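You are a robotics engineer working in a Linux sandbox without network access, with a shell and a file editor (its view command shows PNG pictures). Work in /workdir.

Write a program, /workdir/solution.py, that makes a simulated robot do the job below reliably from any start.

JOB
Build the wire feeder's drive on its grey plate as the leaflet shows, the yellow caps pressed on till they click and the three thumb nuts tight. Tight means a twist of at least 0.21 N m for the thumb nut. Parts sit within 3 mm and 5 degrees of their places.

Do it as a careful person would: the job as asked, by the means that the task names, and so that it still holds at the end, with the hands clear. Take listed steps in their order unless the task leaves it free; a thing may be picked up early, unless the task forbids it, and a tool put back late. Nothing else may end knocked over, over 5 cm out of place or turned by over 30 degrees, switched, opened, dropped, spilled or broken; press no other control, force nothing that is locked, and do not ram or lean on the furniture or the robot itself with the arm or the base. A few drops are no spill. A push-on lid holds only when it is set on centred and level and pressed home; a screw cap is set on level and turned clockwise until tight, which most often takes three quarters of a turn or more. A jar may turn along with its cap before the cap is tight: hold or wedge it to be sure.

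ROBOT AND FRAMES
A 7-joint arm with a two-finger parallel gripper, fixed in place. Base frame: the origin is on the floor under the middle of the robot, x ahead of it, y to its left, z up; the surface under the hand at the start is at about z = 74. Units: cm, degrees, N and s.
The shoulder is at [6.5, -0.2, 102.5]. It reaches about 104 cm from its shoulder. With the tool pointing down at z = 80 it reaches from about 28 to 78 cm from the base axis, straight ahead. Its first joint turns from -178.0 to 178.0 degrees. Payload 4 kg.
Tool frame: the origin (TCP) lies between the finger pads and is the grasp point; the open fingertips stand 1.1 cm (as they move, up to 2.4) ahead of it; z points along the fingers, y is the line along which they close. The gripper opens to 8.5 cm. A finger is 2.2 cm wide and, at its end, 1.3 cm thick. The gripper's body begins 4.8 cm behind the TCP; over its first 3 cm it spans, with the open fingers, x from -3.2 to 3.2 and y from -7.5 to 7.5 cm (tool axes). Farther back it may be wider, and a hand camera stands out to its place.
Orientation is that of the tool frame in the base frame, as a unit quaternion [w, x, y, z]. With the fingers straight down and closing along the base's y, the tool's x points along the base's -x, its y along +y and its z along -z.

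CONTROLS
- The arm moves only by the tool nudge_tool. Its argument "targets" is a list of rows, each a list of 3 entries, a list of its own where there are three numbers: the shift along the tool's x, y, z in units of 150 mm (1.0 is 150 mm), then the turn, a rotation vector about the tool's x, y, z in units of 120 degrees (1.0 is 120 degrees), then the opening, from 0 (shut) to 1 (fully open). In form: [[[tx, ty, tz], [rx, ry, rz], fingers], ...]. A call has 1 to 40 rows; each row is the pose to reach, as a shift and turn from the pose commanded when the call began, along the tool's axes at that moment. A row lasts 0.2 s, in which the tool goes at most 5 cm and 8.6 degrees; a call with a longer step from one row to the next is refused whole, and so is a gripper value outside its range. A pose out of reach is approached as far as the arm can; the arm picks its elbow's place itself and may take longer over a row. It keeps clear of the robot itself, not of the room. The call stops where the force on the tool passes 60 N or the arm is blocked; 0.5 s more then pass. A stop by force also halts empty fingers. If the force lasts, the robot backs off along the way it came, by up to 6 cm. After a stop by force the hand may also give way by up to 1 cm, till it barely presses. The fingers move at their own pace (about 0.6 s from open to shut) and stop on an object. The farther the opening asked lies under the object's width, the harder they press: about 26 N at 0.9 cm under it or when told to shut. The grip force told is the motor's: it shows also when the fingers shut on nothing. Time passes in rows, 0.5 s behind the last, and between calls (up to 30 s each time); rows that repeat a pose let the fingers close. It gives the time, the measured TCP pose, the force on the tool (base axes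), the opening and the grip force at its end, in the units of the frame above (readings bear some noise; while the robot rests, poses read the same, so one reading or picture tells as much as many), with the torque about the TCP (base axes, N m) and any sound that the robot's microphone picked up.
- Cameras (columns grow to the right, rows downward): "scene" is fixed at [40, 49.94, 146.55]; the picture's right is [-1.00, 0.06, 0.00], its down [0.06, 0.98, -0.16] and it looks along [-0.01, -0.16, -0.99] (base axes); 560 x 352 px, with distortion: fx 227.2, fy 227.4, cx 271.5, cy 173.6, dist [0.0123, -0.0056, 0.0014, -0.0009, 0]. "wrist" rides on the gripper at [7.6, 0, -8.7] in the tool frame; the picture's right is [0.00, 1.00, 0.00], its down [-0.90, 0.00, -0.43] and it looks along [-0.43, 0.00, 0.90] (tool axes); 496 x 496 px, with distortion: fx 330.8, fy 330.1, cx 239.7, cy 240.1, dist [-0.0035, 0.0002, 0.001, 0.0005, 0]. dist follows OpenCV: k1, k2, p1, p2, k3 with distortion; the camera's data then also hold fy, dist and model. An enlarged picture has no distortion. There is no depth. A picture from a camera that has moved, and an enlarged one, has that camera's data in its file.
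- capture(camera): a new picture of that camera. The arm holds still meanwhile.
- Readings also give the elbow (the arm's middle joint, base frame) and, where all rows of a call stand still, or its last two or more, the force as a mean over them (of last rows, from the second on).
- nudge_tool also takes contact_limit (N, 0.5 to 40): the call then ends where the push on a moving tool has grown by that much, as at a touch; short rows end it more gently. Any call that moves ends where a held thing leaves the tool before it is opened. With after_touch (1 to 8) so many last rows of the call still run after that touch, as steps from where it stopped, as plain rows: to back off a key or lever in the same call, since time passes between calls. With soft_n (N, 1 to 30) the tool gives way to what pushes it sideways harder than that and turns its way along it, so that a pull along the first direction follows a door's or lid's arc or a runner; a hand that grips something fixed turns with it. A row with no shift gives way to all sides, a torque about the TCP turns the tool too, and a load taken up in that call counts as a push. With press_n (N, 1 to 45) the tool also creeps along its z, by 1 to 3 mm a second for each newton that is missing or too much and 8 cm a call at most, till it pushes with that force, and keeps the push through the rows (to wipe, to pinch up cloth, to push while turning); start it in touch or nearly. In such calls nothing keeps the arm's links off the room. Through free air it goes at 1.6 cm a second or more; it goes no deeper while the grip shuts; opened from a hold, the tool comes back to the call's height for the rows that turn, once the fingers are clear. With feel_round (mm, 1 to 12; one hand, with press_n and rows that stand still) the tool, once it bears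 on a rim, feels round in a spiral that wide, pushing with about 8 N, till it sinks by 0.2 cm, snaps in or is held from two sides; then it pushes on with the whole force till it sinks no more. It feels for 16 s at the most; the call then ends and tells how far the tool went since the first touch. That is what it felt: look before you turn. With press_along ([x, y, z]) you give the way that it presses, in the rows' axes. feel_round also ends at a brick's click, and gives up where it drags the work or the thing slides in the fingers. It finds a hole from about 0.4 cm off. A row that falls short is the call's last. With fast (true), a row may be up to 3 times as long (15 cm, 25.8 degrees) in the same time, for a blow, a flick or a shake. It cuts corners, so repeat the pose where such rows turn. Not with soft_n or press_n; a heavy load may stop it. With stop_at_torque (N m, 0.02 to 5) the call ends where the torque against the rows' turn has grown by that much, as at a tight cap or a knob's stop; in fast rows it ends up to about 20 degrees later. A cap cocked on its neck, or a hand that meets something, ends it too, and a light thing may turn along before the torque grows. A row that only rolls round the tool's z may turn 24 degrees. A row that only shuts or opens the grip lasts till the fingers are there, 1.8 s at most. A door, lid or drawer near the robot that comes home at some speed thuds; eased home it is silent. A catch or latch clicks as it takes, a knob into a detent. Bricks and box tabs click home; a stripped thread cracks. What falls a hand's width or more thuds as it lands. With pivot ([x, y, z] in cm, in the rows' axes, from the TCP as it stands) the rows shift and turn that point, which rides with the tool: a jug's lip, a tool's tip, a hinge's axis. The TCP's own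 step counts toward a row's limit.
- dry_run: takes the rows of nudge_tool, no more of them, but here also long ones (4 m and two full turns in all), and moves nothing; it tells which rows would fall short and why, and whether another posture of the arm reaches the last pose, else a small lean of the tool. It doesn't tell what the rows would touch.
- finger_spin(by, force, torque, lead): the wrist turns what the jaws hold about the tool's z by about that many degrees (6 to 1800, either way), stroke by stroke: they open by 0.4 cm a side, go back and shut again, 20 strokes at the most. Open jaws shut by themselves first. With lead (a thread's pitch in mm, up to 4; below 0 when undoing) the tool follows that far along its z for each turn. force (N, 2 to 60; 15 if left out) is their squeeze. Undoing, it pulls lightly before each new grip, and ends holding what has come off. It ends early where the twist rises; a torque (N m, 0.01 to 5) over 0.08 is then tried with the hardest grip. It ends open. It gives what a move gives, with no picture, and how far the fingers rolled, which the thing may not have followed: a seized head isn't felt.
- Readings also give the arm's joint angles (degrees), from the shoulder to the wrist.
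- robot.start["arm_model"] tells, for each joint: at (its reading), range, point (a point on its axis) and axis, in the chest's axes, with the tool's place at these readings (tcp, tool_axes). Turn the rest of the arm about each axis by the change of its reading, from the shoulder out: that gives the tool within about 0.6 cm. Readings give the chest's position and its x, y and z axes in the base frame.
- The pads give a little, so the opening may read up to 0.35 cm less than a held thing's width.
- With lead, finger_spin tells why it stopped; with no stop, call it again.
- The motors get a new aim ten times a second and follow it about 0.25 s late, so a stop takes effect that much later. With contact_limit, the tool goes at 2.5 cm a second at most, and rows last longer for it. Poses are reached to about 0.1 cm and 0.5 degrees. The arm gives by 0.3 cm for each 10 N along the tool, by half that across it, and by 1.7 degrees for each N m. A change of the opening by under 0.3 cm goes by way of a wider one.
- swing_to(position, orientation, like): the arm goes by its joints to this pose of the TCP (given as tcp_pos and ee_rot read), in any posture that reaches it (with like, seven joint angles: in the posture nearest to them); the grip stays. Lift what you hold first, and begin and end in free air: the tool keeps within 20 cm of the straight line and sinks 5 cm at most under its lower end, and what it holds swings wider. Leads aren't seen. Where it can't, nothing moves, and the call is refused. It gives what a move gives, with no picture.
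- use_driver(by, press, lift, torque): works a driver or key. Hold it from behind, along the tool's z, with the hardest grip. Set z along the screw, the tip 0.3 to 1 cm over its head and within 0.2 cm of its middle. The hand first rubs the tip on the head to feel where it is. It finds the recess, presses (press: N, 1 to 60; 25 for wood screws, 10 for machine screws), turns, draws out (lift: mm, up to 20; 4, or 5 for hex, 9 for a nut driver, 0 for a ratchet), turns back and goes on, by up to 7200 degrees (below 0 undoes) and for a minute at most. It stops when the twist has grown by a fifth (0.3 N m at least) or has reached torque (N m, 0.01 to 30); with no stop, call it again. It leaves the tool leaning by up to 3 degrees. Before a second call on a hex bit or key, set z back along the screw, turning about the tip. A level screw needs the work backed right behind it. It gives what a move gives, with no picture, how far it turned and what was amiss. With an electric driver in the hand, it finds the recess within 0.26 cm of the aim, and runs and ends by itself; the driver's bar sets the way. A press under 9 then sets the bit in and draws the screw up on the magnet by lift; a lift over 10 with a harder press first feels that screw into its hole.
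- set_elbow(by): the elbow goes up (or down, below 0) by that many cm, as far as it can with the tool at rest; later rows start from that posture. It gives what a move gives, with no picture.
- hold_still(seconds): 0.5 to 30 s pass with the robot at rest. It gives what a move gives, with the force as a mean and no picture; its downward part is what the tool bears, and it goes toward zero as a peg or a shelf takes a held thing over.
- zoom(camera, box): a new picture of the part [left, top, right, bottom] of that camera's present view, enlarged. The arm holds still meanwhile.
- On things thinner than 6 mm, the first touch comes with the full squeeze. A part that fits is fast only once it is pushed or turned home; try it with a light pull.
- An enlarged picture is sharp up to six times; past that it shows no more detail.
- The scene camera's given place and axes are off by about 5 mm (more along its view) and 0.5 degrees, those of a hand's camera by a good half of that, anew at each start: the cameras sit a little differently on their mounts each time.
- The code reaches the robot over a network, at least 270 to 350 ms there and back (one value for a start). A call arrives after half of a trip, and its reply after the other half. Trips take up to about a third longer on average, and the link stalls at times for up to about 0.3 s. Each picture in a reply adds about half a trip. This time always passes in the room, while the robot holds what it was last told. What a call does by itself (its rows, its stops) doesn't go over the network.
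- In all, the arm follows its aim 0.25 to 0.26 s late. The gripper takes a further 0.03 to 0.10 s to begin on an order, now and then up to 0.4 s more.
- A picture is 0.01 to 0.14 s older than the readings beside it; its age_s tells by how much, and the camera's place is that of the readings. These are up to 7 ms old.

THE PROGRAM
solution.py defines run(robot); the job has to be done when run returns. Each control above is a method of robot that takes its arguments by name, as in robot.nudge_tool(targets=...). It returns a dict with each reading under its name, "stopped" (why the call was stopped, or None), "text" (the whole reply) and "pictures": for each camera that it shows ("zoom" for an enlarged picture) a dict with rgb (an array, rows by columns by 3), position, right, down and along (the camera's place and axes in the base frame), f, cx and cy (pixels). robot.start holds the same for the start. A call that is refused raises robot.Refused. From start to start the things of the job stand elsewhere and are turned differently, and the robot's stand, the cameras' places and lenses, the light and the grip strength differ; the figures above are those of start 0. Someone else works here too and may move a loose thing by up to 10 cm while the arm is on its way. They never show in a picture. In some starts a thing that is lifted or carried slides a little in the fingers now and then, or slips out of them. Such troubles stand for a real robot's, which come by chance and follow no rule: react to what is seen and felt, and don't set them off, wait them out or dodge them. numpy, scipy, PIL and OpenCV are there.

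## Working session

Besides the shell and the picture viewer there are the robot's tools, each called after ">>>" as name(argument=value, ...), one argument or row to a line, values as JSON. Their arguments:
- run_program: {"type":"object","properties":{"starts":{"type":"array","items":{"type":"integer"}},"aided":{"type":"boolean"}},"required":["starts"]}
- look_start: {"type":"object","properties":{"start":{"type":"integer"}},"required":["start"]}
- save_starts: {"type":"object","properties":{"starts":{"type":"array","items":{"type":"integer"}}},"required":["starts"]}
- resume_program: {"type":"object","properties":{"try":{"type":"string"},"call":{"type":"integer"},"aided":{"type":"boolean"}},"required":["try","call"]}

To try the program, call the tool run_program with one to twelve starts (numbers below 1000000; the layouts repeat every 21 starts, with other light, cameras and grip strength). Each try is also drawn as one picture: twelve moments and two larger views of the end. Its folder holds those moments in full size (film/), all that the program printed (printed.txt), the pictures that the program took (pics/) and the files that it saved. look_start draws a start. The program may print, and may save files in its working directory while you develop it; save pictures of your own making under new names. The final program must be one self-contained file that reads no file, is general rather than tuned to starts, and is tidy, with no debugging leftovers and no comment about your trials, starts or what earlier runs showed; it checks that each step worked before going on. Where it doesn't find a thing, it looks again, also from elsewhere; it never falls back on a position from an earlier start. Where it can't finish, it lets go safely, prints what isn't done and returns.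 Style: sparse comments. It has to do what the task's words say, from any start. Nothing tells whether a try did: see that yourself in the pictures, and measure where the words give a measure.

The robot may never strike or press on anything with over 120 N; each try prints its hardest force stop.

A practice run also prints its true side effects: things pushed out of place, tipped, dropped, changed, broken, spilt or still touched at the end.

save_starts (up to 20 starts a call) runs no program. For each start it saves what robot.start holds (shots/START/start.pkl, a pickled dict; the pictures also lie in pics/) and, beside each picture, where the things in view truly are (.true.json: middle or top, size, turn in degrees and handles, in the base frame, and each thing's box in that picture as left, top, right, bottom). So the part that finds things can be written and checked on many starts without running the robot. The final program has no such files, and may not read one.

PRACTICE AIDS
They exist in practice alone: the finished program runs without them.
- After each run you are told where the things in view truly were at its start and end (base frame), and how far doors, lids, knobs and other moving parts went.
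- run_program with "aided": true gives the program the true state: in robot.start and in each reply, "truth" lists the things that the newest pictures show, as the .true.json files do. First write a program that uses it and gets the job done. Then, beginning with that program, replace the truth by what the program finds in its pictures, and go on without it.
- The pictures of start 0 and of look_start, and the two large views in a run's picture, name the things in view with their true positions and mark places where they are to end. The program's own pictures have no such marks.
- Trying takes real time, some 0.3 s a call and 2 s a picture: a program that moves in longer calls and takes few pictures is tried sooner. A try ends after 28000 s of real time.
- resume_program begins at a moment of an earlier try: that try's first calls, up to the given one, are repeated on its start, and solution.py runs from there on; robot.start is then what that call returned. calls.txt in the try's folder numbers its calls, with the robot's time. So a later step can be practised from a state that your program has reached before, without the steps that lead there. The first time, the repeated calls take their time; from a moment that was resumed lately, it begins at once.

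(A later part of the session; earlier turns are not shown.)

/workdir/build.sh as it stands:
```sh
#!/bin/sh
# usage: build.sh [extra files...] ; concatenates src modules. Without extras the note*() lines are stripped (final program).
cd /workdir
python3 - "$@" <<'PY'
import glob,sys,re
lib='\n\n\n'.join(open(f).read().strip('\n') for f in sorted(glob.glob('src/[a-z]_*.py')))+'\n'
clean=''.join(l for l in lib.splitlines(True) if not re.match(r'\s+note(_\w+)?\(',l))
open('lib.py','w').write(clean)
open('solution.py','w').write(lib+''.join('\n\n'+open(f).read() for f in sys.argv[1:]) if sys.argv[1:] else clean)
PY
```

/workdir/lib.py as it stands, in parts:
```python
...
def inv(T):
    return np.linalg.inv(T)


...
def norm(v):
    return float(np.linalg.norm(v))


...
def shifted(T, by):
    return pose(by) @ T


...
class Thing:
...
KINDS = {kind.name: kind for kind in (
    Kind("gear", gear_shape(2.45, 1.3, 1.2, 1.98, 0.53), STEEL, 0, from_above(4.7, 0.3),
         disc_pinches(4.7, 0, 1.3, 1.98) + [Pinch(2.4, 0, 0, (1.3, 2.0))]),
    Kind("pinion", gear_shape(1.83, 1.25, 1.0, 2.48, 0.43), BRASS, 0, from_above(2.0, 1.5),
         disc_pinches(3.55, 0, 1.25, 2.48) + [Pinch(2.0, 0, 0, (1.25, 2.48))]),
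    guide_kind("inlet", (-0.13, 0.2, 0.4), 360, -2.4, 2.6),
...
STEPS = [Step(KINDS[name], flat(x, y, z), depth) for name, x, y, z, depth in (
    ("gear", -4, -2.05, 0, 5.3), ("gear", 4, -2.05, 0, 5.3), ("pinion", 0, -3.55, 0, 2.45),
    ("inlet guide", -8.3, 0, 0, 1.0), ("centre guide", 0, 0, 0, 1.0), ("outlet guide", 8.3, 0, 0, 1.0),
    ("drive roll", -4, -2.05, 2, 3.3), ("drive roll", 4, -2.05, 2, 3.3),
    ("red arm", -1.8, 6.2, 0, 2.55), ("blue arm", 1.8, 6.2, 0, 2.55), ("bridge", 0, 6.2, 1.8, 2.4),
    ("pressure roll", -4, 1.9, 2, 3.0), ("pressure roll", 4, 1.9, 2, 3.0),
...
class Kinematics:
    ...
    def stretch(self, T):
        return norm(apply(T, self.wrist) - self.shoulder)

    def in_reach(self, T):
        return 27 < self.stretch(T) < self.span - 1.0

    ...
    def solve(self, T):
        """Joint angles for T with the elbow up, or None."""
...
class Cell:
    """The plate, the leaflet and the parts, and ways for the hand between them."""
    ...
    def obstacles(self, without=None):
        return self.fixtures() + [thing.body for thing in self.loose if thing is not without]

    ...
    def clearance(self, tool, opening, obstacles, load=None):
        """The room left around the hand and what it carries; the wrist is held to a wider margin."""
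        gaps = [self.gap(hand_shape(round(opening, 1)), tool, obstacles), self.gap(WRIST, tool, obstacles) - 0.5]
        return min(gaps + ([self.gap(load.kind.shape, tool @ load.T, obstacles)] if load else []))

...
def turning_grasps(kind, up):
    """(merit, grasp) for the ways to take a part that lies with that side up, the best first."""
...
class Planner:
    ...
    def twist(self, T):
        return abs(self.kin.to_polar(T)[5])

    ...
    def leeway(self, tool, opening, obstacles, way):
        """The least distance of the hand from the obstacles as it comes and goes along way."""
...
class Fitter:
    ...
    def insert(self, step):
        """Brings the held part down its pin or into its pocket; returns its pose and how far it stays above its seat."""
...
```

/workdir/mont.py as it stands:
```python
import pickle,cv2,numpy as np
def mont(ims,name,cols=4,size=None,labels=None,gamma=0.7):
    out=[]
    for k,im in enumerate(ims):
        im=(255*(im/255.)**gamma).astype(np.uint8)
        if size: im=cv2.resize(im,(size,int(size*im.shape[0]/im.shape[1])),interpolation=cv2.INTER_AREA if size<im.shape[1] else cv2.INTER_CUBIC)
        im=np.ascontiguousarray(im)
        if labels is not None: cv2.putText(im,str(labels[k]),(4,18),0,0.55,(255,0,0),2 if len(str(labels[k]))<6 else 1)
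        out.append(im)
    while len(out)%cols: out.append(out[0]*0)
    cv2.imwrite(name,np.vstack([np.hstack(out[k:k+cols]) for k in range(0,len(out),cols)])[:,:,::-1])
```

```bash
cd /workdir; cat src/h_job.py; cat tmp/dbg.py tmp/stress2.py
```

```text
# ---------------------------------------------------------------- the job

PITCH = 0.1
TIGHT = 0.21
FASTENERS = ("cap", "nut")
ATTEMPTS = 24


class Stuck(Exception):
    """Trying again wouldn't help."""


def sits_at(thing, place):
    wanted = Thing(thing.kind, place)
    return norm(thing.middle - wanted.middle) < 0.3 and alike(thing, wanted, 4.5)


class Fitter:
    def __init__(self, robot):
        self.arm = Arm(robot)
        self.cell = Cell(self.arm)
        self.plan = Planner(self.cell)
        self.near = None        # where the part in hand or sought was last
        self.slant = np.eye(4)  # what a free fit of the held part gets wrong
        self.usual_match = 1.0

    def complete(self, kind):
        """Whether all parts of this kind are accounted for."""
        known = self.cell.loose + self.cell.fitted
        return sum(thing.kind is kind for thing in known) >= sum(step.kind is kind for step in STEPS)

    def find(self, kind):
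        """The loose parts of this kind, the nearest to the plate first."""
        cell = self.cell
        for distance in (44, 34, 52):
            if kind in cell.fallen and not self.complete(kind):
                thing = cell.scan_plate(kind)
                note("ON PLATE", thing and (inv(cell.plate) @ thing.T)[:3, 3], thing and thing.tilt)
                if thing:
                    cell.add(thing)
            if not cell.search(lambda: self.complete(kind), self.near, distance):
                cell.fallen.add(kind)
            things = [thing for thing in cell.loose if thing.kind is kind]
            if things:
                return sorted(things, key=lambda thing: norm(thing.middle - cell.plate[:3, 3]))
        raise Stuck(f"no {kind.name} was found")

    def approach(self, thing, grasp):
        """Brings the hand over the part and corrects its pose; returns whether the grasp still suits."""
        cell, arm, tool = self.cell, self.arm, thing.T @ grasp.hold
        note("grasp", thing.kind.name, thing.T[:3, 3], round(thing.tilt), grasp.rest, grasp.width, round(grasp.opening, 1), cell.kin.to_polar(tool))
        arm.opening, self.near = grasp.opening, cell.below(thing.middle)
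        self.plan.failed.append(tool)
        cell.travel(backed(tool, STAND_OFF))
        self.plan.failed.pop()
        picture = cell.scan()
        match = refit([picture], thing)
        note("close look", (thing.T @ grasp.hold - tool)[:3, 3], turn_of(inv(tool) @ thing.T @ grasp.hold), round(match, 2))
        if match < 0.5:
            cell.loose = [other for other in cell.loose if other is not thing]
            self.plan.failed.append(tool)
            cell.scan()
            return False
        if grasp.rest is None and thing.kind.name in FASTENERS and shows_bore(picture, thing):
            note("UPSIDE DOWN")
            cell.add(thing.overturned)
            return False
        cell.add(thing)
        tool = thing.T @ grasp.hold
        return self.plan.leeway(tool, grasp.opening, cell.obstacles(thing), -tool[:3, 2]) > 0.12

    def pick(self, thing, grasp):
        cell, arm, tool = self.cell, self.arm, thing.T @ grasp.hold
        cell.loose.remove(thing)
        arm.move(backed(tool, 6.5))
        arm.move(tool, contact_limit=5, pace=0.3)
        if norm((arm.tool - tool)[:3, 3]) < 0.4:
            arm.grip(grasp.width - 1.3)
            note("width", arm.width, grasp.width)
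        if abs(arm.width - grasp.width) > 0.4:
            self.plan.failed.append(tool)
            arm.grip(grasp.opening)
            arm.move(backed(tool, 4))
            raise Dropped(f"the fingers missed the {thing.kind.name}")
        self.plan.failed.clear()
        slide = (inv(tool) @ arm.tool)[:3, 3] * (1, 0, 1)
        arm.held = Thing(thing.kind, inv(grasp.hold @ pose(slide)))
        self.slant, self.usual_match = np.eye(4), 1.0
        if grasp.rest is None:
            self.gauge_held()
        arm.move(shifted(arm.aim, 0.8 * Z))

    def view_held(self):
        """A picture of the held part, the pose at which it is thought to be, and a function that fits it."""
        arm, kind, shape = self.arm, self.arm.held.kind, self.arm.held.kind.shape
        picture = arm.look(apply(arm.tool @ arm.held.T, shape.middle + 1.4 * (shape.corners - shape.middle)))
        picture.others, spin = self.cell.fixtures(), 1 if kind.period else 0.01
        note_picture(picture, kind=kind.name, guess=picture.tool @ arm.held.T)

        def fit_from(guess, reach, free=True):
            doubt = (0.3, 0.05, 0.3, 0.5, 4, spin) if free else (0.1, 0.05, 0.01, 0.1, 0.3, spin)
            return fit([picture], shape, guess, doubt, reach, picture.tool[:3, :3])

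        return picture.tool, picture.tool @ arm.held.T, fit_from

    def gauge_held(self):
        """Finds how the part sits in the fingers while it still stands on the table."""
        tool, guess, fit_from = self.view_held()
        firm, match = fit_from(guess, 0.25, free=False)
        note("first", (firm - guess)[:3, 3] @ tool[:3, :3], round(match, 2))
        if match > 0.5:
            self.arm.held.T = inv(tool) @ firm
            self.slant, self.usual_match = inv(fit_from(firm, 0.1)[0]) @ firm, match
            note("slant", self.slant[:3, 3], turn_of(self.slant))

    def follow_held(self):
        """Finds how the part sits in the fingers now; returns its pose, or None if it can't be made out."""
        tool, guess, fit_from = self.view_held()
        T, match = fit_from(guess, 0.25, free=False)
        if norm((T - guess)[:3, 3]) > 0.07 or match < self.usual_match - 0.25:
            starts = [guess @ inv(self.slant), T] + [shifted(guess, z * tool[:3, 2]) for z in (0.3, 0.6, 0.9)]
            free, other = max((fit_from(start, 0.4) for start in starts), key=lambda pair: pair[1])
            note("SLID", (T - guess)[:3, 3] @ tool[:3, :3], round(match, 2), round(self.usual_match, 2), "free", (free @ self.slant - guess)[:3, 3] @ tool[:3, :3], turn_of(free @ self.slant @ inv(guess)) @ tool[:3, :3], round(other, 2))
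            if other > match + 0.05:
                T, match = free @ self.slant, other
        if match < 0.35:
            return None
        self.arm.held.T = inv(tool) @ T
        return T

    def set_down(self, rest):
        """Puts the held part on a free place of the table, with that side up."""
        cell, arm, kind = self.cell, self.arm, self.arm.held.kind
        for _ in range(3):
            place = self.plan.resting_place(rest)
            note("set down", (inv(cell.plate) @ place)[:3, 3], rest)
            cell.travel(shifted(place @ inv(arm.held.T), 4 * Z))
            cell.scan()
            if cell.gap(kind.shape, place, cell.obstacles()) > 1:
                break
        before = arm.held.T
        if self.follow_held() is None or between(before[:3, 2], arm.held.T[:3, 2]) > 12:
            cell.fallen.add(kind)
        tool = place @ inv(arm.held.T)
        tips = apply(tool, hand_shape(round(arm.width, 1)).corners)[:, 2].min()
        tool = shifted(tool, max(0.0, cell.table + 0.45 - tips) * Z)
        if not arm.move(shifted(tool, 0.6 * Z), contact_limit=3)["stopped"]:
            arm.move(shifted(tool, -0.4 * Z), contact_limit=3, pace=0.2)
        cell.add(Thing(kind, place))
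        self.plan.used.append(cell.below(cell.loose[-1].middle))
        arm.held = None
        arm.grip(min(FULL_OPENING, arm.width + 1.2))
        arm.move(backed(arm.aim, 4), pace=1)

    def put_aside(self):
        arm = self.arm
        arm.move(shifted(arm.aim, 6 * Z), pace=1)
        up = (arm.tool @ arm.held.T)[2, :3]
        self.set_down(max(arm.held.kind.shape.rests, key=lambda rest: rest @ up))

    def line_up(self, place):
        """The tool's pose at which the held part would be at place."""
        arm, part = self.arm, self.follow_held()
        if part is not None:
            note("off", (inv(place) @ part)[:3, 3], turn_of(inv(place) @ part))
            if not arm.held.kind.period:
                place = place @ flat(0, 0, 0, heading((inv(place) @ part)[:3, 0]))
            seat = place @ inv(arm.held.T)
            if self.plan.leeway(seat, arm.width + RELEASE, self.cell.obstacles(), Z) > 0:
                return seat
        raise Setback(f"the {arm.held.kind.name} has shifted in the fingers")

    def insert(self, step):
        """Brings the held part down its pin or into its pocket; returns its pose and how far it stays above its seat."""
        cell, arm = self.cell, self.arm
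        proud = {"nut": step.depth - 0.3, "cap": 0.6}.get(step.kind.name, 0.2)
        place, _ = self.plan.seating(step, inv(arm.held.T), arm.width, 0.03)
        if place is None:
            raise Setback(f"there is no room for the hand to fit the {step.kind.name}")
        seat = place @ inv(arm.held.T)
        cell.travel(shifted(seat, (step.depth + 2.5) * Z))
        for _ in range(3):
            for height in (1.5, 0.4):
                arm.move(shifted(seat, (step.depth + height) * Z), pace=0.4)
                seat = self.line_up(place)
            arm.move(shifted(seat, (step.depth + 0.15) * Z), shifted(seat, -0.3 * Z), contact_limit=5, pace=0.3)
            note("short", (arm.tool - seat)[:3, 3])
            if arm.tool[2, 3] - seat[2, 3] > proud:
                arm.move(arm.aim, rest=2, press_n=10, feel_round=3)
                note("FELT", (arm.tool - seat)[:3, 3])
            if arm.tool[2, 3] - seat[2, 3] < proud:
                return place, max(0.0, arm.tool[2, 3] - seat[2, 3])
        raise Setback(f"the {step.kind.name} didn't go on")

    def press_home(self):
        if "snap" not in self.arm.heard:
            self.arm.move(self.arm.aim, rest=8, press_n=20)
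        if "snap" not in self.arm.heard:
            raise Setback("the cap didn't click")

    def tighten(self, place, rise):
        """Runs a thumb nut down its thread stroke by stroke, then twists it tight."""
        arm, grasp = self.arm, KINDS["nut"].grasps[0]
        seat = shifted(tool_axes(heading(arm.aim[:3, 0])), apply(place, grasp.hold[:3, 3]))
        back, forth = self.plan.sweep(seat, grasp.width + RELEASE)
        note("sweep", back, forth, rise)
        if forth - back < 15:
            raise Setback("there is no room to turn the nut")

        def at(turn, height):
            return seat @ pose((0, 0, -height), (0, 0, turn))

        def regrip(squeeze):
            now = turn_of(inv(seat) @ arm.aim)[2]
            arm.move(at(now, rise), at(back, rise), opening=grasp.width + RELEASE, spin=22, rest=2, then=grasp.width - squeeze)
            if arm.width < grasp.width - 0.4:
                raise Dropped("the nut has come off its thread")

        arm.move(place @ flat(0, 0, -0.04, -forth) @ inv(place) @ arm.aim, stop_at_torque=0.12)
        arm.held, rolled = None, 0
        while rolled < 360 * 12:
            regrip(0.65)
            rolled, rise = rolled + forth - back, max(0.0, rise - PITCH * (forth - back) / 360)
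            if arm.move(at(turn_of(inv(seat) @ arm.aim)[2], rise), at(forth, rise - 0.03), spin=22, stop_at_torque=0.12)["stopped"]:
                regrip(2.0)
                twists = [0.0]
                while np.mean(twists[-2:]) < TIGHT + 0.1 and len(twists) < (forth - back) / 3:
                    twists.append(arm.move(arm.aim @ pose(turn=(0, 0, 3)), spin=1.5)["moment"][2])
                note("twists", rolled, rise, twists)
                twist = np.convolve(twists, (0.5, 0.5)).max()
                if twist > TIGHT + 0.04:
                    print(f"A thumb nut is tight at {twist:.2f} N m.")
                    return
        raise Stuck("the nut doesn't get tight")

    def let_go(self):
        arm = self.arm
        arm.held = None
        arm.grip(arm.width + RELEASE)
        arm.move(shifted(arm.aim, 3 * Z), shifted(arm.aim, 10 * Z), pace=2)

    def confirm(self, kind, place):
        """Whether pictures from two sides show the part in its place; if so, it counts as fitted."""
        cell, thing = self.cell, Thing(kind, place)
        pictures = [cell.look(circle(thing.middle, kind.shape.radius + 1)), cell.view_plate()]
        thing.T, match = fit(pictures, kind.shape, place, (0.1, 0.1, 0.3, 1, 1, 2 if kind.period else 0.01), 0.3)
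        note("placed", (inv(place) @ thing.T)[:3, 3], turn_of(inv(place) @ thing.T), round(match, 2))
        note_picture(pictures[0], kind=kind.name, guess=place, T=thing.T, placed=True)
        if match < 0.45 or not sits_at(thing, place):
            thing = cell.scan_plate(kind)
            note("SECOND LOOK", thing and ((inv(place) @ thing.T)[:3, 3], turn_of(inv(place) @ thing.T)))
            if thing is None or not sits_at(thing, place):
                return False
        cell.fitted.append(Thing(kind, place))
        cell.reference = pictures[1]
        return True

    def attempt(self, step):
        """Fits the step's part, or does one thing that has to come first; returns whether the part is fitted."""
        arm, cell, kind = self.arm, self.cell, step.kind
        if arm.held:
            self.put_aside()
        things = self.find(kind)
        if kind.name not in FASTENERS and sits_at(things[0], cell.plate @ step.place):
            cell.loose.remove(things[0])
            return self.confirm(kind, cell.plate @ step.place)
        thing, grasp = self.plan.choose(things)
        if not self.approach(thing, grasp):
            return False
        self.pick(thing, grasp)
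        if grasp.rest is not None:
            self.set_down(grasp.rest)
            return False
        arm.heard.clear()
        place, rise = self.insert(step)
        if kind.name == "cap":
            self.press_home()
        if kind.name == "nut":
            self.tighten(place, rise)
        self.let_go()
        if self.confirm(kind, place):
            return True
        raise (Stuck if kind.name in FASTENERS else Dropped)(f"the {kind.name} isn't seen in its place")

    def fit_part(self, step):
        arm, cell, trouble = self.arm, self.cell, f"the {step.kind.name} couldn't be brought to its place"
        for _ in range(ATTEMPTS):
            try:
                if self.attempt(step):
                    return
            except Setback as setback:
                note("DROPPED" if isinstance(setback, Dropped) else "SETBACK", setback, apply(inv(cell.plate), arm.tool[:3, 3]))
                trouble = str(setback)
                print(f"Setback: {trouble}.")
                if isinstance(setback, Dropped):
                    self.near = cell.below(arm.tool[:3, 3])
                    cell.fallen.add(step.kind)
                    arm.move(shifted(arm.aim, 6 * Z))
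        raise Stuck(trouble)

    def build(self, scene):
        cell = self.cell
        try:
            cell.set_up(scene)
        except Setback:
            cell.set_up(scene)
        cell.search(lambda: all(map(self.complete, KINDS.values())))
        note_survey(cell)
        for step in STEPS:
            note("=== STEP", step.kind.name, self.arm.robot.t)
            self.fit_part(step)

    def give_up(self):
        """Sets down what the hand holds and draws it clear."""
        arm = self.arm
        try:
            if arm.held:
                self.put_aside()
        except Setback:
            if arm.held:
                arm.move(shifted(arm.aim, -25 * Z), contact_limit=3)
        self.let_go()


def run(robot):
    fitter, scene = Fitter(robot), robot.start["pictures"]["scene"]
    try:
        fitter.build(Picture(scene, given_pose(scene)))
        print("The drive is built: all parts are seated, both caps have clicked and the three nuts are tight.")
    except Exception as trouble:
        note_error()
        left = ", ".join(step.kind.name for step in STEPS[len(fitter.cell.fitted):])
        print(f"Stopped: {trouble}. Not fitted: {left}.")
        with suppress(Setback):
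            fitter.give_up()
import pickle, time, os
np.set_printoptions(precision=3, suppress=True, linewidth=200)
LOG = []
DEBUG = open('debug.txt', 'w')
def note(*w): print(*w, file=DEBUG, flush=True)
class Spy:
    def __init__(s, r): s.r = r; s.start = r.start; s.Refused = r.Refused; s.n = 0; s.truth = []; s.t = 0; s.seen = {}
    def __getattr__(s, n):
        def f(**k):
            r = getattr(s.r, n)(**k); s.n += 1; s.t = r.get('time', s.t)
            if r.get('truth'):
                s.truth = r['truth']
                for t in s.truth:
                    key = (t['name'], round(t['centre'][0] / 2), round(t['centre'][1] / 2))
                    s.seen.pop(key, None); s.seen[key] = dict(name=t['name'], centre=t['centre'], yaw=t.get('yaw'), tilt=t.get('tilt'), t=s.t)
            if n == 'dry_run':
                if 'short' in r['text']: note('   dry', r['text'][r['text'].find('(row'):][:130])
            elif n != 'zoom':
                o = {a: (np.round(b, 2).tolist() if a != 'targets' else len(b)) for a, b in k.items()}
                note(f'   [{s.n} {s.t}] {n}', o, 'tcp', r['tcp_pos'], 'F', r['ft_force'], 'w', r['width'], 'q', np.round(r['joint angles']).astype(int).tolist(), 'STOP ' + str(r['stopped']).split('; the comm')[0] if r['stopped'] else '', {a: b for a, b in r.items() if a not in ('stopped', 'time', 'tcp_pos', 'ee_rot', 'ft_force', 'width', 'finger_force', 'joint angles', 'elbow', 'chest position', 'chest axes', 'pictures', 'text', 'truth', 'moment', "joints allow a turn about the tool's z of", 'mean force') and 'stopped in' not in a} or '')
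            return r
        return f
_look = Arm.look
def look(self, points=None):
    p = _look(self, points)
    LOG.append(dict(n=self.robot.n, png=cv2.imencode('.png', p.rgb)[1], K=p.K, camera=p.camera, tool=p.tool, opening=p.opening, aim=self.aim, truth=self.robot.truth))
    p.log = LOG[-1]
    return p
Arm.look = look

def note_picture(p, **k): p.log.update(k)
def note_error():
    import traceback; note('ERROR', traceback.format_exc()[-700:])
def note_survey(c):
    c.first = [(t.kind.name, t.T) for t in c.loose]; note('survey', len(c.loose), c.plate[:3, 3], turn_of(c.plate))
CELLS = []
_init = Cell.__init__
def init(self, arm): _init(self, arm); CELLS.append(self)
Cell.__init__ = init
_examine = Cell.examine
def examine(self, point):
    t = _examine(self, point)
    LOG[-1].update(point=point, fallen=[k.name for k in self.fallen], nfit=len(self.fitted))
    if t: LOG[-1].update(kind=t.kind.name, T=t.T, seen=True)
    if hasattr(self, 'first') or not t: note('examine', self.arm.robot.n, point, t and (t.kind.name, round(t.tilt)))
    return t
Cell.examine = examine
_iop = identify_on_plate
def identify_on_plate(pictures, around, kind, changed, *rest):
    t = _iop(pictures, around, kind, changed, *rest)
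    pictures[0].log.update(onplate=dict(around=around, kind=kind.name, changed=np.packbits(changed), n=len(pictures), nfit=len(CELLS[0].fitted), ref=CELLS[0].reference.log['n']))
    for p in pictures:
        if t: p.log.update(kind=kind.name, T=t.T)
    return t
def dump(c, robot):
    pickle.dump(dict(log=LOG, plate=c.plate, leaflet=c.leaflet, wood=c.wood, first=getattr(c, 'first', None), loose=[(t.kind.name, t.T) for t in c.loose], start={k: v for k, v in robot.start.items() if k != 'pictures'}), open('log.pkl', 'wb'))
_run = run
def run(robot):
    robot = Spy(robot)
    try: _run(robot)
    finally: dump(CELLS[0], robot)
RATE = 0.5
_travel = Cell.travel
STATE = dict(rng=None, done=set())
def travel(self, goal, again=True):
    arm = self.arm
    if STATE['rng'] is None: STATE['rng'] = np.random.default_rng(int(arm.lens['rgb'].sum()))
    rng, k = STATE['rng'], len(self.fitted)
    if arm.held and k not in STATE['done']:
        STATE['done'].add(k)
        here = self.load_at(arm.aim).middle
        others = sorted([t for t in self.loose if self.inland(t.middle) > 14], key=lambda t: norm(t.middle - here))[:3]
        if rng.random() < RATE and others:
            other = others[rng.integers(len(others))]
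            for _ in range(20):
                sk = apply(other.T, other.kind.shape.skin)
                a = rng.uniform(0, 2 * np.pi)
                spot = sk[rng.integers(len(sk))] + rng.uniform(0, 1.0 + min(2, arm.held.kind.shape.radius)) * np.array([np.cos(a), np.sin(a), 0])
                T = shifted(arm.aim, (spot - here) * (1, 1, 0))
                T = shifted(flat(0, 0, 0, self.kin.bearing(spot) - self.kin.bearing(here)) @ pose(-spot * (1, 1, 0)) @ T, spot * (1, 1, 0))
                for _ in range(30):
                    if self.clearance(T, arm.width + 1.5, self.obstacles(), arm.held) > 1.5 and self.load_at(T).bottom > self.table + 2: break
                    T = shifted(T, 0.5 * Z)
                if self.kin.easy(T) and self.load_at(T).bottom < self.table + 7.5 and self.inland(spot) > 12:
                    _travel(self, T)
                    held, arm.held = arm.held, None
                    load = Thing(held.kind, arm.aim @ held.T)
                    note('TESTDROP', arm.robot.n, held.kind.name, load.middle, round(load.bottom - self.table, 1), 'by', other.kind.name, other.middle)
                    arm.move(arm.aim, opening=min(8.5, arm.width + 1.5), rest=3)
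                    raise Dropped('test drop')
    _travel(self, goal, again)
Cell.travel = travel
```

```bash
cd /workdir; cat tmp/mont.py; ls runs/039_start5; python3 tmp/mont.py runs/039_start5 420 441; grep -v '^   ' runs/039_start5/debug.txt | tail -50
```

```text
import glob,cv2,numpy as np,os,sys
d,a,b=sys.argv[1],int(sys.argv[2]),int(sys.argv[3]); size=int(sys.argv[4]) if len(sys.argv)>4 else 270; cols=1900//size
ims=[]
for p in sorted(glob.glob(d+'/pics/*.png'),key=lambda s:int(os.path.basename(s).split('_')[0])):
    n=int(os.path.basename(p).split('_')[0])
    if a<=n<=b:
        im=cv2.resize(cv2.imread(p),(size,size),interpolation=cv2.INTER_AREA)
        cv2.putText(im,str(n),(4,18),cv2.FONT_HERSHEY_SIMPLEX,0.6,(0,0,255),2); ims.append(im)
while len(ims)%cols: ims.append(np.zeros_like(ims[0]))
cv2.imwrite('tmp/m0.png',np.vstack([np.hstack(ims[i:i+cols]) for i in range(0,len(ims),cols)]))
calls.txt
debug.txt
film
film.png
log.pkl
pics
printed.txt
solution.py
close look [-0.022  0.026 -0.   ] [0.    0.    0.163] 0.99
width 1.61 1.56
first [-0.01   0.019 -0.001] 0.66
slant [ 0.149 -0.017  0.259] [-0.228 -0.652 -0.618]
off [-0.041  0.073  2.444] [0.199 0.034 0.477]
off [-0.019 -0.031  1.36 ] [ 0.22  -0.319  0.033]
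short [ 0.017 -0.06  -0.012]
placed [ 0.012 -0.012 -0.098] [ 0.755 -0.325  0.005] 0.94
=== STEP outlet guide 838.1
grasp outlet guide [29.108 43.325 73.997] 0 None 1.56 3.2 [61.921 49.095 78.943  0.001  0.    46.974]
close look [-0.016  0.083 -0.   ] [ 0.  -0.  -0.3] 0.93
width 1.6 1.56
first [0.108 0.034 0.003] 0.64
slant [0.248 0.015 0.243] [ 0.419 -0.967 -0.041]
TESTDROP 369 outlet guide [51.645 50.867 79.79 ] 3.8 by nut [52.792 51.133 75.062]
DROPPED test drop [-8.034 16.175  1.657]
ON PLATE None None
examine 378 [49.796 49.67  73.997] ('outlet guide', 85)
grasp nut [52.792 51.133 73.997] 0 [0. 0. 1.] 2.9 4.5 [ 47.385  69.877  76.929   0.001  -0.    -17.385]
close look [ 0.065  0.013 -0.   ] [-0. -0.  0.] 0.88
width 2.77 2.9
set down [-20.   0.  -7.] [0. 0. 1.]
SETBACK the outlet guide can't be grasped where it lies [-20.289   0.839   0.161]
SETBACK the outlet guide can't be grasped where it lies [-20.289   0.839   0.161]
SETBACK the outlet guide can't be grasped where it lies [-20.289   0.839   0.161]
SETBACK the outlet guide can't be grasped where it lies [-20.289   0.839   0.161]
SETBACK the outlet guide can't be grasped where it lies [-20.289   0.839   0.161]
SETBACK the outlet guide can't be grasped where it lies [-20.289   0.839   0.161]
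SETBACK the outlet guide can't be grasped where it lies [-20.289   0.839   0.161]
SETBACK the outlet guide can't be grasped where it lies [-20.289   0.839   0.161]
SETBACK the outlet guide can't be grasped where it lies [-20.289   0.839   0.161]
SETBACK the outlet guide can't be grasped where it lies [-20.289   0.839   0.161]
SETBACK the outlet guide can't be grasped where it lies [-20.289   0.839   0.161]
SETBACK the outlet guide can't be grasped where it lies [-20.289   0.839   0.161]
SETBACK the outlet guide can't be grasped where it lies [-20.289   0.839   0.161]
SETBACK the outlet guide can't be grasped where it lies [-20.289   0.839   0.161]
SETBACK the outlet guide can't be grasped where it lies [-20.289   0.839   0.161]
SETBACK the outlet guide can't be grasped where it lies [-20.289   0.839   0.161]
SETBACK the outlet guide can't be grasped where it lies [-20.289   0.839   0.161]
SETBACK the outlet guide can't be grasped where it lies [-20.289   0.839   0.161]
SETBACK the outlet guide can't be grasped where it lies [-20.289   0.839   0.161]
SETBACK the outlet guide can't be grasped where it lies [-20.289   0.839   0.161]
SETBACK the outlet guide can't be grasped where it lies [-20.289   0.839   0.161]
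SETBACK the outlet guide can't be grasped where it lies [-20.289   0.839   0.161]
ERROR Traceback (most recent call last):
  File "solution.py", line 1942, in run
  File "solution.py", line 1925, in build
  File "solution.py", line 1913, in fit_part
<run_path>.Stuck: the outlet guide can't be grasped where it lies
```

View /workdir/tmp/m0.png

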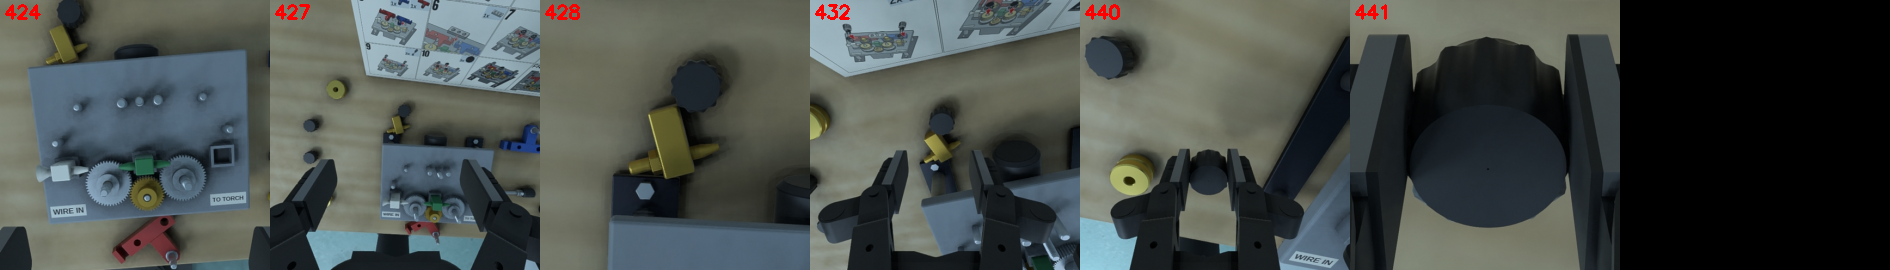

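```bash
cd /workdir; ./build.sh; cp solution.py tmp/v7_solution.py; cp tmp/v6_solution.py solution.py; cat tmp/w3.py; cat > tmp/g1.py <<'E'
import sys,pickle; sys.path.insert(0,'/workdir')
from lib import *
np.set_printoptions(precision=2,suppress=True,linewidth=200)
d=pickle.load(open('runs/039_start5/log.pkl','rb'))
class A: pass
arm=A(); arm.kin=Kinematics(d['start']); arm.held=None
cell=Cell(arm); cell.plate=d['plate']; cell.leaflet=d['leaflet']
cell.loose=[Thing(KINDS[n],T) for n,T in d['loose']]
cell.fitted=[Thing(s.kind,cell.plate@s.place) for s in STEPS[:5]]
plan=Planner(cell)
th=[t for t in cell.loose if t.kind.name=='outlet guide'][0]
print(inv(cell.plate)@th.T, th.up, (inv(cell.plate)@cell.leaflet)[:3,3], th.middle, norm((th.middle-arm.kin.shoulder)[:2]))
g=turning_grasps(th.kind,th.up); print(len(g))
obs=cell.obstacles(th)
import collections
c=collections.Counter(); rows=[]
for m,gr in g:
    tool=th.T@gr.hold; op=gr.width+0.7
    way=-tool[:3,2]
    r=dict(tw=plan.twist(tool)<=168, reach=arm.kin.in_reach(tool), reach2=arm.kin.in_reach(shifted(tool,way*9)), lee=plan.leeway(tool,op,obs,way), own=cell.clearance(tool,op,[th.body]), ik=arm.kin.solve(tool) is not None)
    c[(r['tw'],r['reach'],r['reach2'],r['lee']>0.22,r['own']>0.08,r['ik'])]+=1
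    rows.append((r['lee'],gr.width,np.round(inv(cell.plate)[:3,:3]@tool[:3,2],2),round(arm.kin.stretch(tool),1),r))
for k,v in c.most_common(): print(k,v)
rows.sort(key=lambda r:-r[0])
print(arm.kin.span)
for r in rows[:15]: print(r)
print('reachable'); 
for r in [r for r in rows if r[4]['reach']][:15]: print(r)
E
python3 tmp/g1.py
```

```text
import sys,pickle,json,time
sys.path.insert(0,'/workdir')
from lib import *
np.set_printoptions(precision=1,suppress=True,linewidth=160)
L=pickle.load(open('tmp/layouts.pkl','rb'))
img=[]
for s in map(int,sys.argv[1:]):
    d=L[s]; start=pickle.load(open(f'shots/{s}/start.pkl','rb'))
    class R:
        class Refused(Exception): pass
        def __init__(s): s.start=start
        def dry_run(s,**k): return {'text':''}
    arm=Arm(R()); cell=Cell(arm); plan=Planner(cell)
    cell.plate,cell.leaflet=d['plate'],d['leaflet']; cell.loose=[Thing(KINDS[n],T) for n,T in d['first']]
    im=np.full((400,940,3),255,np.uint8); px=lambda p:(int(470+8*p[0]),int(250-8*p[1]))
    cv2.rectangle(im,px((-11.5,-6.5)),px((11.5,11)),(150,150,150),1); cv2.line(im,px((-60,-16.5)),px((60,-16.5)),(0,0,0),2)
    for t in cell.loose:
        for so in t.kind.shape.solids: cv2.fillConvexPoly(im,cv2.convexHull(np.array([px(p) for p in apply(inv(cell.plate)@t.T,so)])),(210,210,210))
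    cv2.putText(im,str(s),(10,30),0,1,(0,0,0))
    for step in STEPS:
        things=sorted([t for t in cell.loose if t.kind is step.kind],key=lambda t:norm(t.middle-cell.plate[:3,3]))
        if not things: cell.fitted.append(Thing(step.kind,cell.plate@step.place)); continue
        arm.held=None
        if cell.inland(things[0].middle)>EDGE_ZONE:
            cell.loose.remove(things[0]); cell.fitted.append(Thing(step.kind,cell.plate@step.place)); continue
        thing,g=plan.choose(things); tool=thing.T@g.hold
        cell.loose.remove(thing); arm.held=Thing(thing.kind,inv(g.hold)); arm.aim=arm.tool=shifted(tool,0.8*Z); arm.joints=cell.kin.solve(arm.aim); arm.width=g.width; arm.opening=g.width-1.3
        if g.rest is None: goal=shifted(plan.seating(step,g.hold,g.width,0.03)[0]@g.hold,(step.depth+2.5)*Z)
        else: goal=shifted(plan.resting_place(g.rest)@g.hold,4*Z)
        t0=time.time(); p=cell.way_inland(goal); dt=time.time()-t0
        p=[arm.aim]+p; arm.aim=p[-1]; arm.joints=cell.kin.solve(arm.aim) if cell.kin.solve(arm.aim) is not None else arm.joints; r=cell.route(goal) or []
        P=[apply(inv(cell.plate),cell.load_at(T).middle) for T in p+r]; H=[cell.load_at(T).bottom-cell.table for T in p+r]
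        print(s,thing.kind.name,P[0][:2],'n',len(p)-1,'%.1fs'%dt,'maxh %.1f'%max(H[:len(p)]),'end',P[len(p)-1][:2],'route',len(r),'solvable',all(cell.kin.solve(T) is not None for T in p[::3]),flush=True)
        for a,b,h in zip(P,P[1:],H[1:]): cv2.line(im,px(a),px(b),(0,160,0) if h<1.2 else (255,0,0) if h<4 else (0,160,255) if h<7 else (0,0,255),2)
        cell.fitted.append(Thing(step.kind,cell.plate@step.place))
    cv2.imwrite(f'tmp/paths_{s}.png',im)
[[-0.95 -0.06  0.3  -9.21]
 [-0.29 -0.11 -0.95 15.98]
 [ 0.09 -0.99  0.09 -5.99]
 [ 0.    0.    0.    1.  ]] (np.float64(0.09), np.float64(-0.99), np.float64(0.09)) [ 4.57 23.67 -7.  ] [49.57 49.79 75.18] 66.15295529473109
133
(np.True_, True, True, np.False_, np.True_, True) 60
(np.True_, False, False, np.False_, np.True_, False) 38
(np.True_, True, False, np.False_, np.True_, True) 17
(np.True_, True, True, np.False_, np.True_, False) 9
(np.True_, True, False, np.True_, np.True_, True) 4
(np.True_, False, False, np.True_, np.True_, False) 3
(np.False_, True, True, np.False_, np.True_, False) 2
73.51282945665824
(np.float64(0.7176894342643898), 5.35, array([ 0.02, -0.35, -0.94]), 77.0, {'tw': np.True_, 'reach': False, 'reach2': False, 'lee': np.float64(0.7176894342643898), 'own': np.float64(0.3249999999999993), 'ik': False})
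(np.float64(0.7097723303233474), 5.35, array([ 0.02, -0.35, -0.94]), 76.9, {'tw': np.True_, 'reach': False, 'reach2': False, 'lee': np.float64(0.7097723303233474), 'own': np.float64(0.32499999999999485), 'ik': False})
(np.float64(0.6512349716146986), 5.35, array([-0.03, -0.19, -0.98]), 72.2, {'tw': np.True_, 'reach': True, 'reach2': False, 'lee': np.float64(0.6512349716146986), 'own': np.float64(0.32499999999999396), 'ik': True})
(np.float64(0.6262685122167788), 5.35, array([ 0.07, -0.5 , -0.87]), 81.6, {'tw': np.True_, 'reach': False, 'reach2': False, 'lee': np.float64(0.6262685122167788), 'own': np.float64(0.32499999999999574), 'ik': False})
(np.float64(0.5725476389484285), 5.35, array([-0.03, -0.19, -0.98]), 72.0, {'tw': np.True_, 'reach': True, 'reach2': False, 'lee': np.float64(0.5725476389484285), 'own': np.float64(0.3249999999999922), 'ik': True})
(np.float64(0.5694842152238699), 5.35, array([-0.03, -0.19, -0.98]), 72.0, {'tw': np.True_, 'reach': True, 'reach2': False, 'lee': np.float64(0.5694842152238699), 'own': np.float64(0.32499999999999396), 'ik': True})
(np.float64(0.477327166855261), 5.35, array([-0.03, -0.19, -0.98]), 71.9, {'tw': np.True_, 'reach': True, 'reach2': False, 'lee': np.float64(0.477327166855261), 'own': np.float64(0.32499999999999707), 'ik': True})
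(np.float64(0.21999270964092332), 5.35, array([ 0.07, -0.5 , -0.87]), 80.9, {'tw': np.True_, 'reach': False, 'reach2': False, 'lee': np.float64(0.21999270964092332), 'own': np.float64(0.32499999999999574), 'ik': False})
(np.float64(0.16450443984543917), 5.35, array([ 0.02, -0.35, -0.94]), 76.1, {'tw': np.True_, 'reach': False, 'reach2': False, 'lee': np.float64(0.16450443984543917), 'own': np.float64(0.32499999999999885), 'ik': False})
(np.float64(0.1545474543552352), 5.35, array([ 0.02, -0.35, -0.94]), 76.1, {'tw': np.True_, 'reach': False, 'reach2': False, 'lee': np.float64(0.1545474543552352), 'own': np.float64(0.3249999999999966), 'ik': False})
(np.float64(0.12882470743231011), 5.35, array([ 0.07, -0.5 , -0.87]), 81.5, {'tw': np.True_, 'reach': False, 'reach2': False, 'lee': np.float64(0.12882470743231011), 'own': np.float64(0.3249999999999993), 'ik': False})
(np.float64(0.11836834063024426), 5.35, array([ 0.07, -0.5 , -0.87]), 80.8, {'tw': np.True_, 'reach': False, 'reach2': False, 'lee': np.float64(0.11836834063024426), 'own': np.float64(0.32499999999999885), 'ik': False})
(np.float64(-0.00580854904851158), 5.35, array([-0.08, -0.02, -1.  ]), 66.6, {'tw': np.True_, 'reach': True, 'reach2': True, 'lee': np.float64(-0.00580854904851158), 'own': np.float64(0.3249999999999935), 'ik': True})
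(np.float64(-0.013789892009176796), 5.35, array([ 0.02, -0.35, -0.94]), 75.9, {'tw': np.True_, 'reach': False, 'reach2': False, 'lee': np.float64(-0.013789892009176796), 'own': np.float64(0.32499999999999396), 'ik': False})
(np.float64(-0.02374687749938076), 5.35, array([ 0.02, -0.35, -0.94]), 75.9, {'tw': np.True_, 'reach': False, 'reach2': False, 'lee': np.float64(-0.02374687749938076), 'own': np.float64(0.32499999999999307), 'ik': False})
reachable
(np.float64(0.6512349716146986), 5.35, array([-0.03, -0.19, -0.98]), 72.2, {'tw': np.True_, 'reach': True, 'reach2': False, 'lee': np.float64(0.6512349716146986), 'own': np.float64(0.32499999999999396), 'ik': True})
(np.float64(0.5725476389484285), 5.35, array([-0.03, -0.19, -0.98]), 72.0, {'tw': np.True_, 'reach': True, 'reach2': False, 'lee': np.float64(0.5725476389484285), 'own': np.float64(0.3249999999999922), 'ik': True})
(np.float64(0.5694842152238699), 5.35, array([-0.03, -0.19, -0.98]), 72.0, {'tw': np.True_, 'reach': True, 'reach2': False, 'lee': np.float64(0.5694842152238699), 'own': np.float64(0.32499999999999396), 'ik': True})
(np.float64(0.477327166855261), 5.35, array([-0.03, -0.19, -0.98]), 71.9, {'tw': np.True_, 'reach': True, 'reach2': False, 'lee': np.float64(0.477327166855261), 'own': np.float64(0.32499999999999707), 'ik': True})
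(np.float64(-0.00580854904851158), 5.35, array([-0.08, -0.02, -1.  ]), 66.6, {'tw': np.True_, 'reach': True, 'reach2': True, 'lee': np.float64(-0.00580854904851158), 'own': np.float64(0.3249999999999935), 'ik': True})
(np.float64(-0.053958662544760116), 5.35, array([-0.08, -0.02, -1.  ]), 66.6, {'tw': np.True_, 'reach': True, 'reach2': True, 'lee': np.float64(-0.053958662544760116), 'own': np.float64(0.32499999999999574), 'ik': True})
(np.float64(-0.06010342326138307), 5.35, array([-0.08, -0.02, -1.  ]), 66.6, {'tw': np.True_, 'reach': True, 'reach2': True, 'lee': np.float64(-0.06010342326138307), 'own': np.float64(0.3249999999999975), 'ik': True})
(np.float64(-0.07655678836841773), 5.35, array([-0.03, -0.19, -0.98]), 71.2, {'tw': np.True_, 'reach': True, 'reach2': False, 'lee': np.float64(-0.07655678836841773), 'own': np.float64(0.32499999999999885), 'ik': True})
(np.float64(-0.19089165991502632), 5.35, array([-0.08, -0.02, -1.  ]), 66.4, {'tw': np.True_, 'reach': True, 'reach2': True, 'lee': np.float64(-0.19089165991502632), 'own': np.float64(0.3249999999999966), 'ik': True})
(np.float64(-0.19703642063164928), 5.35, array([-0.08, -0.02, -1.  ]), 66.4, {'tw': np.True_, 'reach': True, 'reach2': True, 'lee': np.float64(-0.19703642063164928), 'own': np.float64(0.32499999999999707), 'ik': True})
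(np.float64(-0.20800641733755398), 5.35, array([-0.03, -0.19, -0.98]), 71.1, {'tw': np.True_, 'reach': True, 'reach2': False, 'lee': np.float64(-0.20800641733755398), 'own': np.float64(0.3249999999999993), 'ik': True})
(np.float64(-0.4517794674217548), 5.35, array([-0.03, -0.19, -0.98]), 70.8, {'tw': np.True_, 'reach': True, 'reach2': False, 'lee': np.float64(-0.4517794674217548), 'own': np.float64(0.32499999999999574), 'ik': True})
(np.float64(-0.5209618039986825), 5.35, array([-0.03, -0.19, -0.98]), 70.7, {'tw': np.True_, 'reach': True, 'reach2': False, 'lee': np.float64(-0.5209618039986825), 'own': np.float64(0.3249999999999975), 'ik': True})
(np.float64(-0.6485758152742407), 5.35, array([-0.13,  0.15, -0.98]), 61.1, {'tw': np.True_, 'reach': True, 'reach2': True, 'lee': np.float64(-0.6485758152742407), 'own': np.float64(0.32499999999999485), 'ik': True})
(np.float64(-0.6509857863470065), 5.35, array([-0.13,  0.15, -0.98]), 61.2, {'tw': np.True_, 'reach': True, 'reach2': True, 'lee': np.float64(-0.6509857863470065), 'own': np.float64(0.3249999999999975), 'ik': True})
```

```bash
cd /workdir; ls -d runs/*/ | wc -l; for r in 02[5-9] 03[0-9]; do :; done; python3 - <<'E'
import glob,re,collections,numpy as np
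vals=collections.defaultdict(list); first=collections.defaultdict(list)
for f in sorted(glob.glob('/workdir/runs/0[23]*/debug.txt')):
    if int(f.split('/')[-2][:3])<24: continue
    L=[l for l in open(f) if not l.startswith('   ')]
    kind=None
    for i,l in enumerate(L):
        m=re.match(r'grasp (.*?) \[.*?\] (\d+) (None|\[.*?\])',l)
        if m: kind=m.group(1); tilt=int(m.group(2))
        if l.startswith('close look'):
            v=float(l.split()[-1]); nxt=L[i+1].strip()[:50] if i+1<len(L) else ''
            vals[kind,tilt==0].append((v,f.split('/')[-2],nxt))
        if l.startswith('first'):
            first[kind].append((float(l.split()[-1]),f.split('/')[-2]))
for k,v in sorted(vals.items()):
    a=np.array([x[0] for x in v]); print(k,len(a),np.percentile(a,[0,2,10,50]).round(2),[x for x in v if x[0]<0.7][:6])
print()
for k,v in sorted(first.items()):
    a=np.array([x[0] for x in v]); print(k,len(a),np.percentile(a,[0,2,10,50]).round(2),[x for x in v if x[0]<0.5][:8])
E
```

```text
136
('blue arm', True) 19 [0.85 0.86 0.88 0.92] []
('bridge', False) 4 [0.57 0.58 0.64 0.82] [(0.57, '039_start10', 'width 5.97 6.0')]
('bridge', True) 26 [0.82 0.86 0.95 0.98] []
('cap', False) 29 [0.17 0.5  0.77 0.91] [(0.17, '039_start0', 'ON PLATE None None')]
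('cap', True) 65 [0.69 0.76 0.88 0.93] [(0.69, '026_start10', 'width 1.91 1.9')]
('centre guide', False) 4 [0.97 0.97 0.97 0.97] []
('centre guide', True) 24 [0.91 0.91 0.93 0.98] []
('drive roll', False) 1 [0.92 0.92 0.92 0.92] []
('drive roll', True) 43 [0.64 0.7  0.8  0.89] [(0.64, '027_start47', 'width 3.97 4.0')]
('gear', False) 33 [0.04 0.07 0.2  0.76] [(0.19, '024_start3', 'examine 229 [23.943 35.781 74.05 ] None'), (0.46, '026_start28', "examine 413 [ 7.455 62.095 73.967] ('gear', 29)"), (0.16, '026_start28', 'ON PLATE None None'), (0.46, '039_start3', 'examine 105 [20.558 48.216 74.067] None'), (0.33, '039_start3', 'examine 121 [22.312 50.037 74.067] None'), (0.34, '039_start3', 'examine 135 [22.626 49.484 74.067] None')]
('gear', True) 66 [0.24 0.34 0.78 0.92] [(0.35, '026_start10', "examine 368 [54.616 44.63  74.058] ('gear', 168)"), (0.35, '026_start28', "examine 387 [ 3.569 63.942 73.967] ('gear', 174)"), (0.33, '026_start6', "examine 394 [72.899 33.695 74.064] ('gear', 173)"), (0.47, '039_start3', "examine 222 [30.273 48.291 74.067] ('gear', 0)"), (0.24, '039_start5', 'grasp gear [17.554 56.847 76.01 ] 176 [-0.195  0.9')]
('inlet guide', False) 2 [0.94 0.94 0.94 0.96] []
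('inlet guide', True) 26 [0.59 0.73 0.88 0.94] [(0.59, '039_start10', 'width 1.64 1.56')]
('lever', False) 12 [0.26 0.35 0.7  0.86] [(0.69, '039_start0', 'width 2.2 2.2'), (0.26, '039_start10', 'grasp lever [73.532 32.085 74.363] 21 [0. 0. 1.] 2')]
('lever', True) 56 [0.81 0.82 0.85 0.9 ] []
('nut', False) 30 [0.5  0.63 0.81 0.96] [(0.5, '039_start0', 'width 2.86 2.9')]
('nut', True) 90 [0.27 0.62 0.75 0.88] [(0.61, '026_start10', 'width 2.91 2.9'), (0.62, '026_start6', 'width 2.82 2.9'), (0.27, '039_start0', "examine 1159 [17.707 52.944 74.043] ('nut', 87)")]
('outlet guide', True) 27 [0.79 0.8  0.84 0.88] []
('pinion', False) 20 [0.3  0.35 0.48 0.88] [(0.3, '024_start6', 'examine 158 [14.124 62.034 73.934] None'), (0.48, '026_start10', "examine 296 [51.507 44.621 74.058] ('pinion', 91)"), (0.43, '026_start28', "examine 315 [16.384 52.547 73.967] ('pinion', 91)"), (0.49, '026_start6', 'grasp pinion [66.131  9.49  76.168] 118 [-0.195 -0')]
('pinion', True) 40 [0.25 0.33 0.76 0.91] [(0.25, '026_start10', "examine 272 [53.084 42.087 74.058] ('pinion', 172)"), (0.38, '026_start28', "examine 290 [15.395 52.509 73.967] ('pinion', 170)"), (0.35, '026_start6', "examine 264 [76.298 28.943 74.064] ('pinion', 175)")]
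('pressure roll', False) 2 [0.85 0.85 0.85 0.85] []
('pressure roll', True) 48 [0.81 0.82 0.86 0.92] []
('red arm', False) 1 [0.65 0.65 0.65 0.65] [(0.65, '039_start0', 'width 1.0 1.0')]
('red arm', True) 25 [0.88 0.88 0.89 0.94] []

blue arm 18 [0.78 0.78 0.8  0.86] []
bridge 19 [0.75 0.78 0.84 0.94] []
cap 43 [0.29 0.36 0.75 0.84] [(0.29, '026_start10'), (0.37, '026_start6')]
centre guide 18 [0.53 0.55 0.6  0.67] []
drive roll 37 [0.84 0.84 0.86 0.92] []
gear 45 [0.64 0.66 0.71 0.77] []
inlet guide 20 [0.26 0.37 0.64 0.74] [(0.26, '039_start10')]
lever 35 [0.66 0.69 0.76 0.85] []
nut 60 [0.31 0.38 0.76 0.86] [(0.37, '026_start10'), (0.31, '026_start28'), (0.41, '026_start6')]
outlet guide 20 [0.62 0.62 0.64 0.68] []
pinion 25 [0.68 0.71 0.75 0.78] []
pressure roll 39 [0.71 0.73 0.76 0.8 ] []
red arm 20 [0.7  0.72 0.77 0.88] []
```

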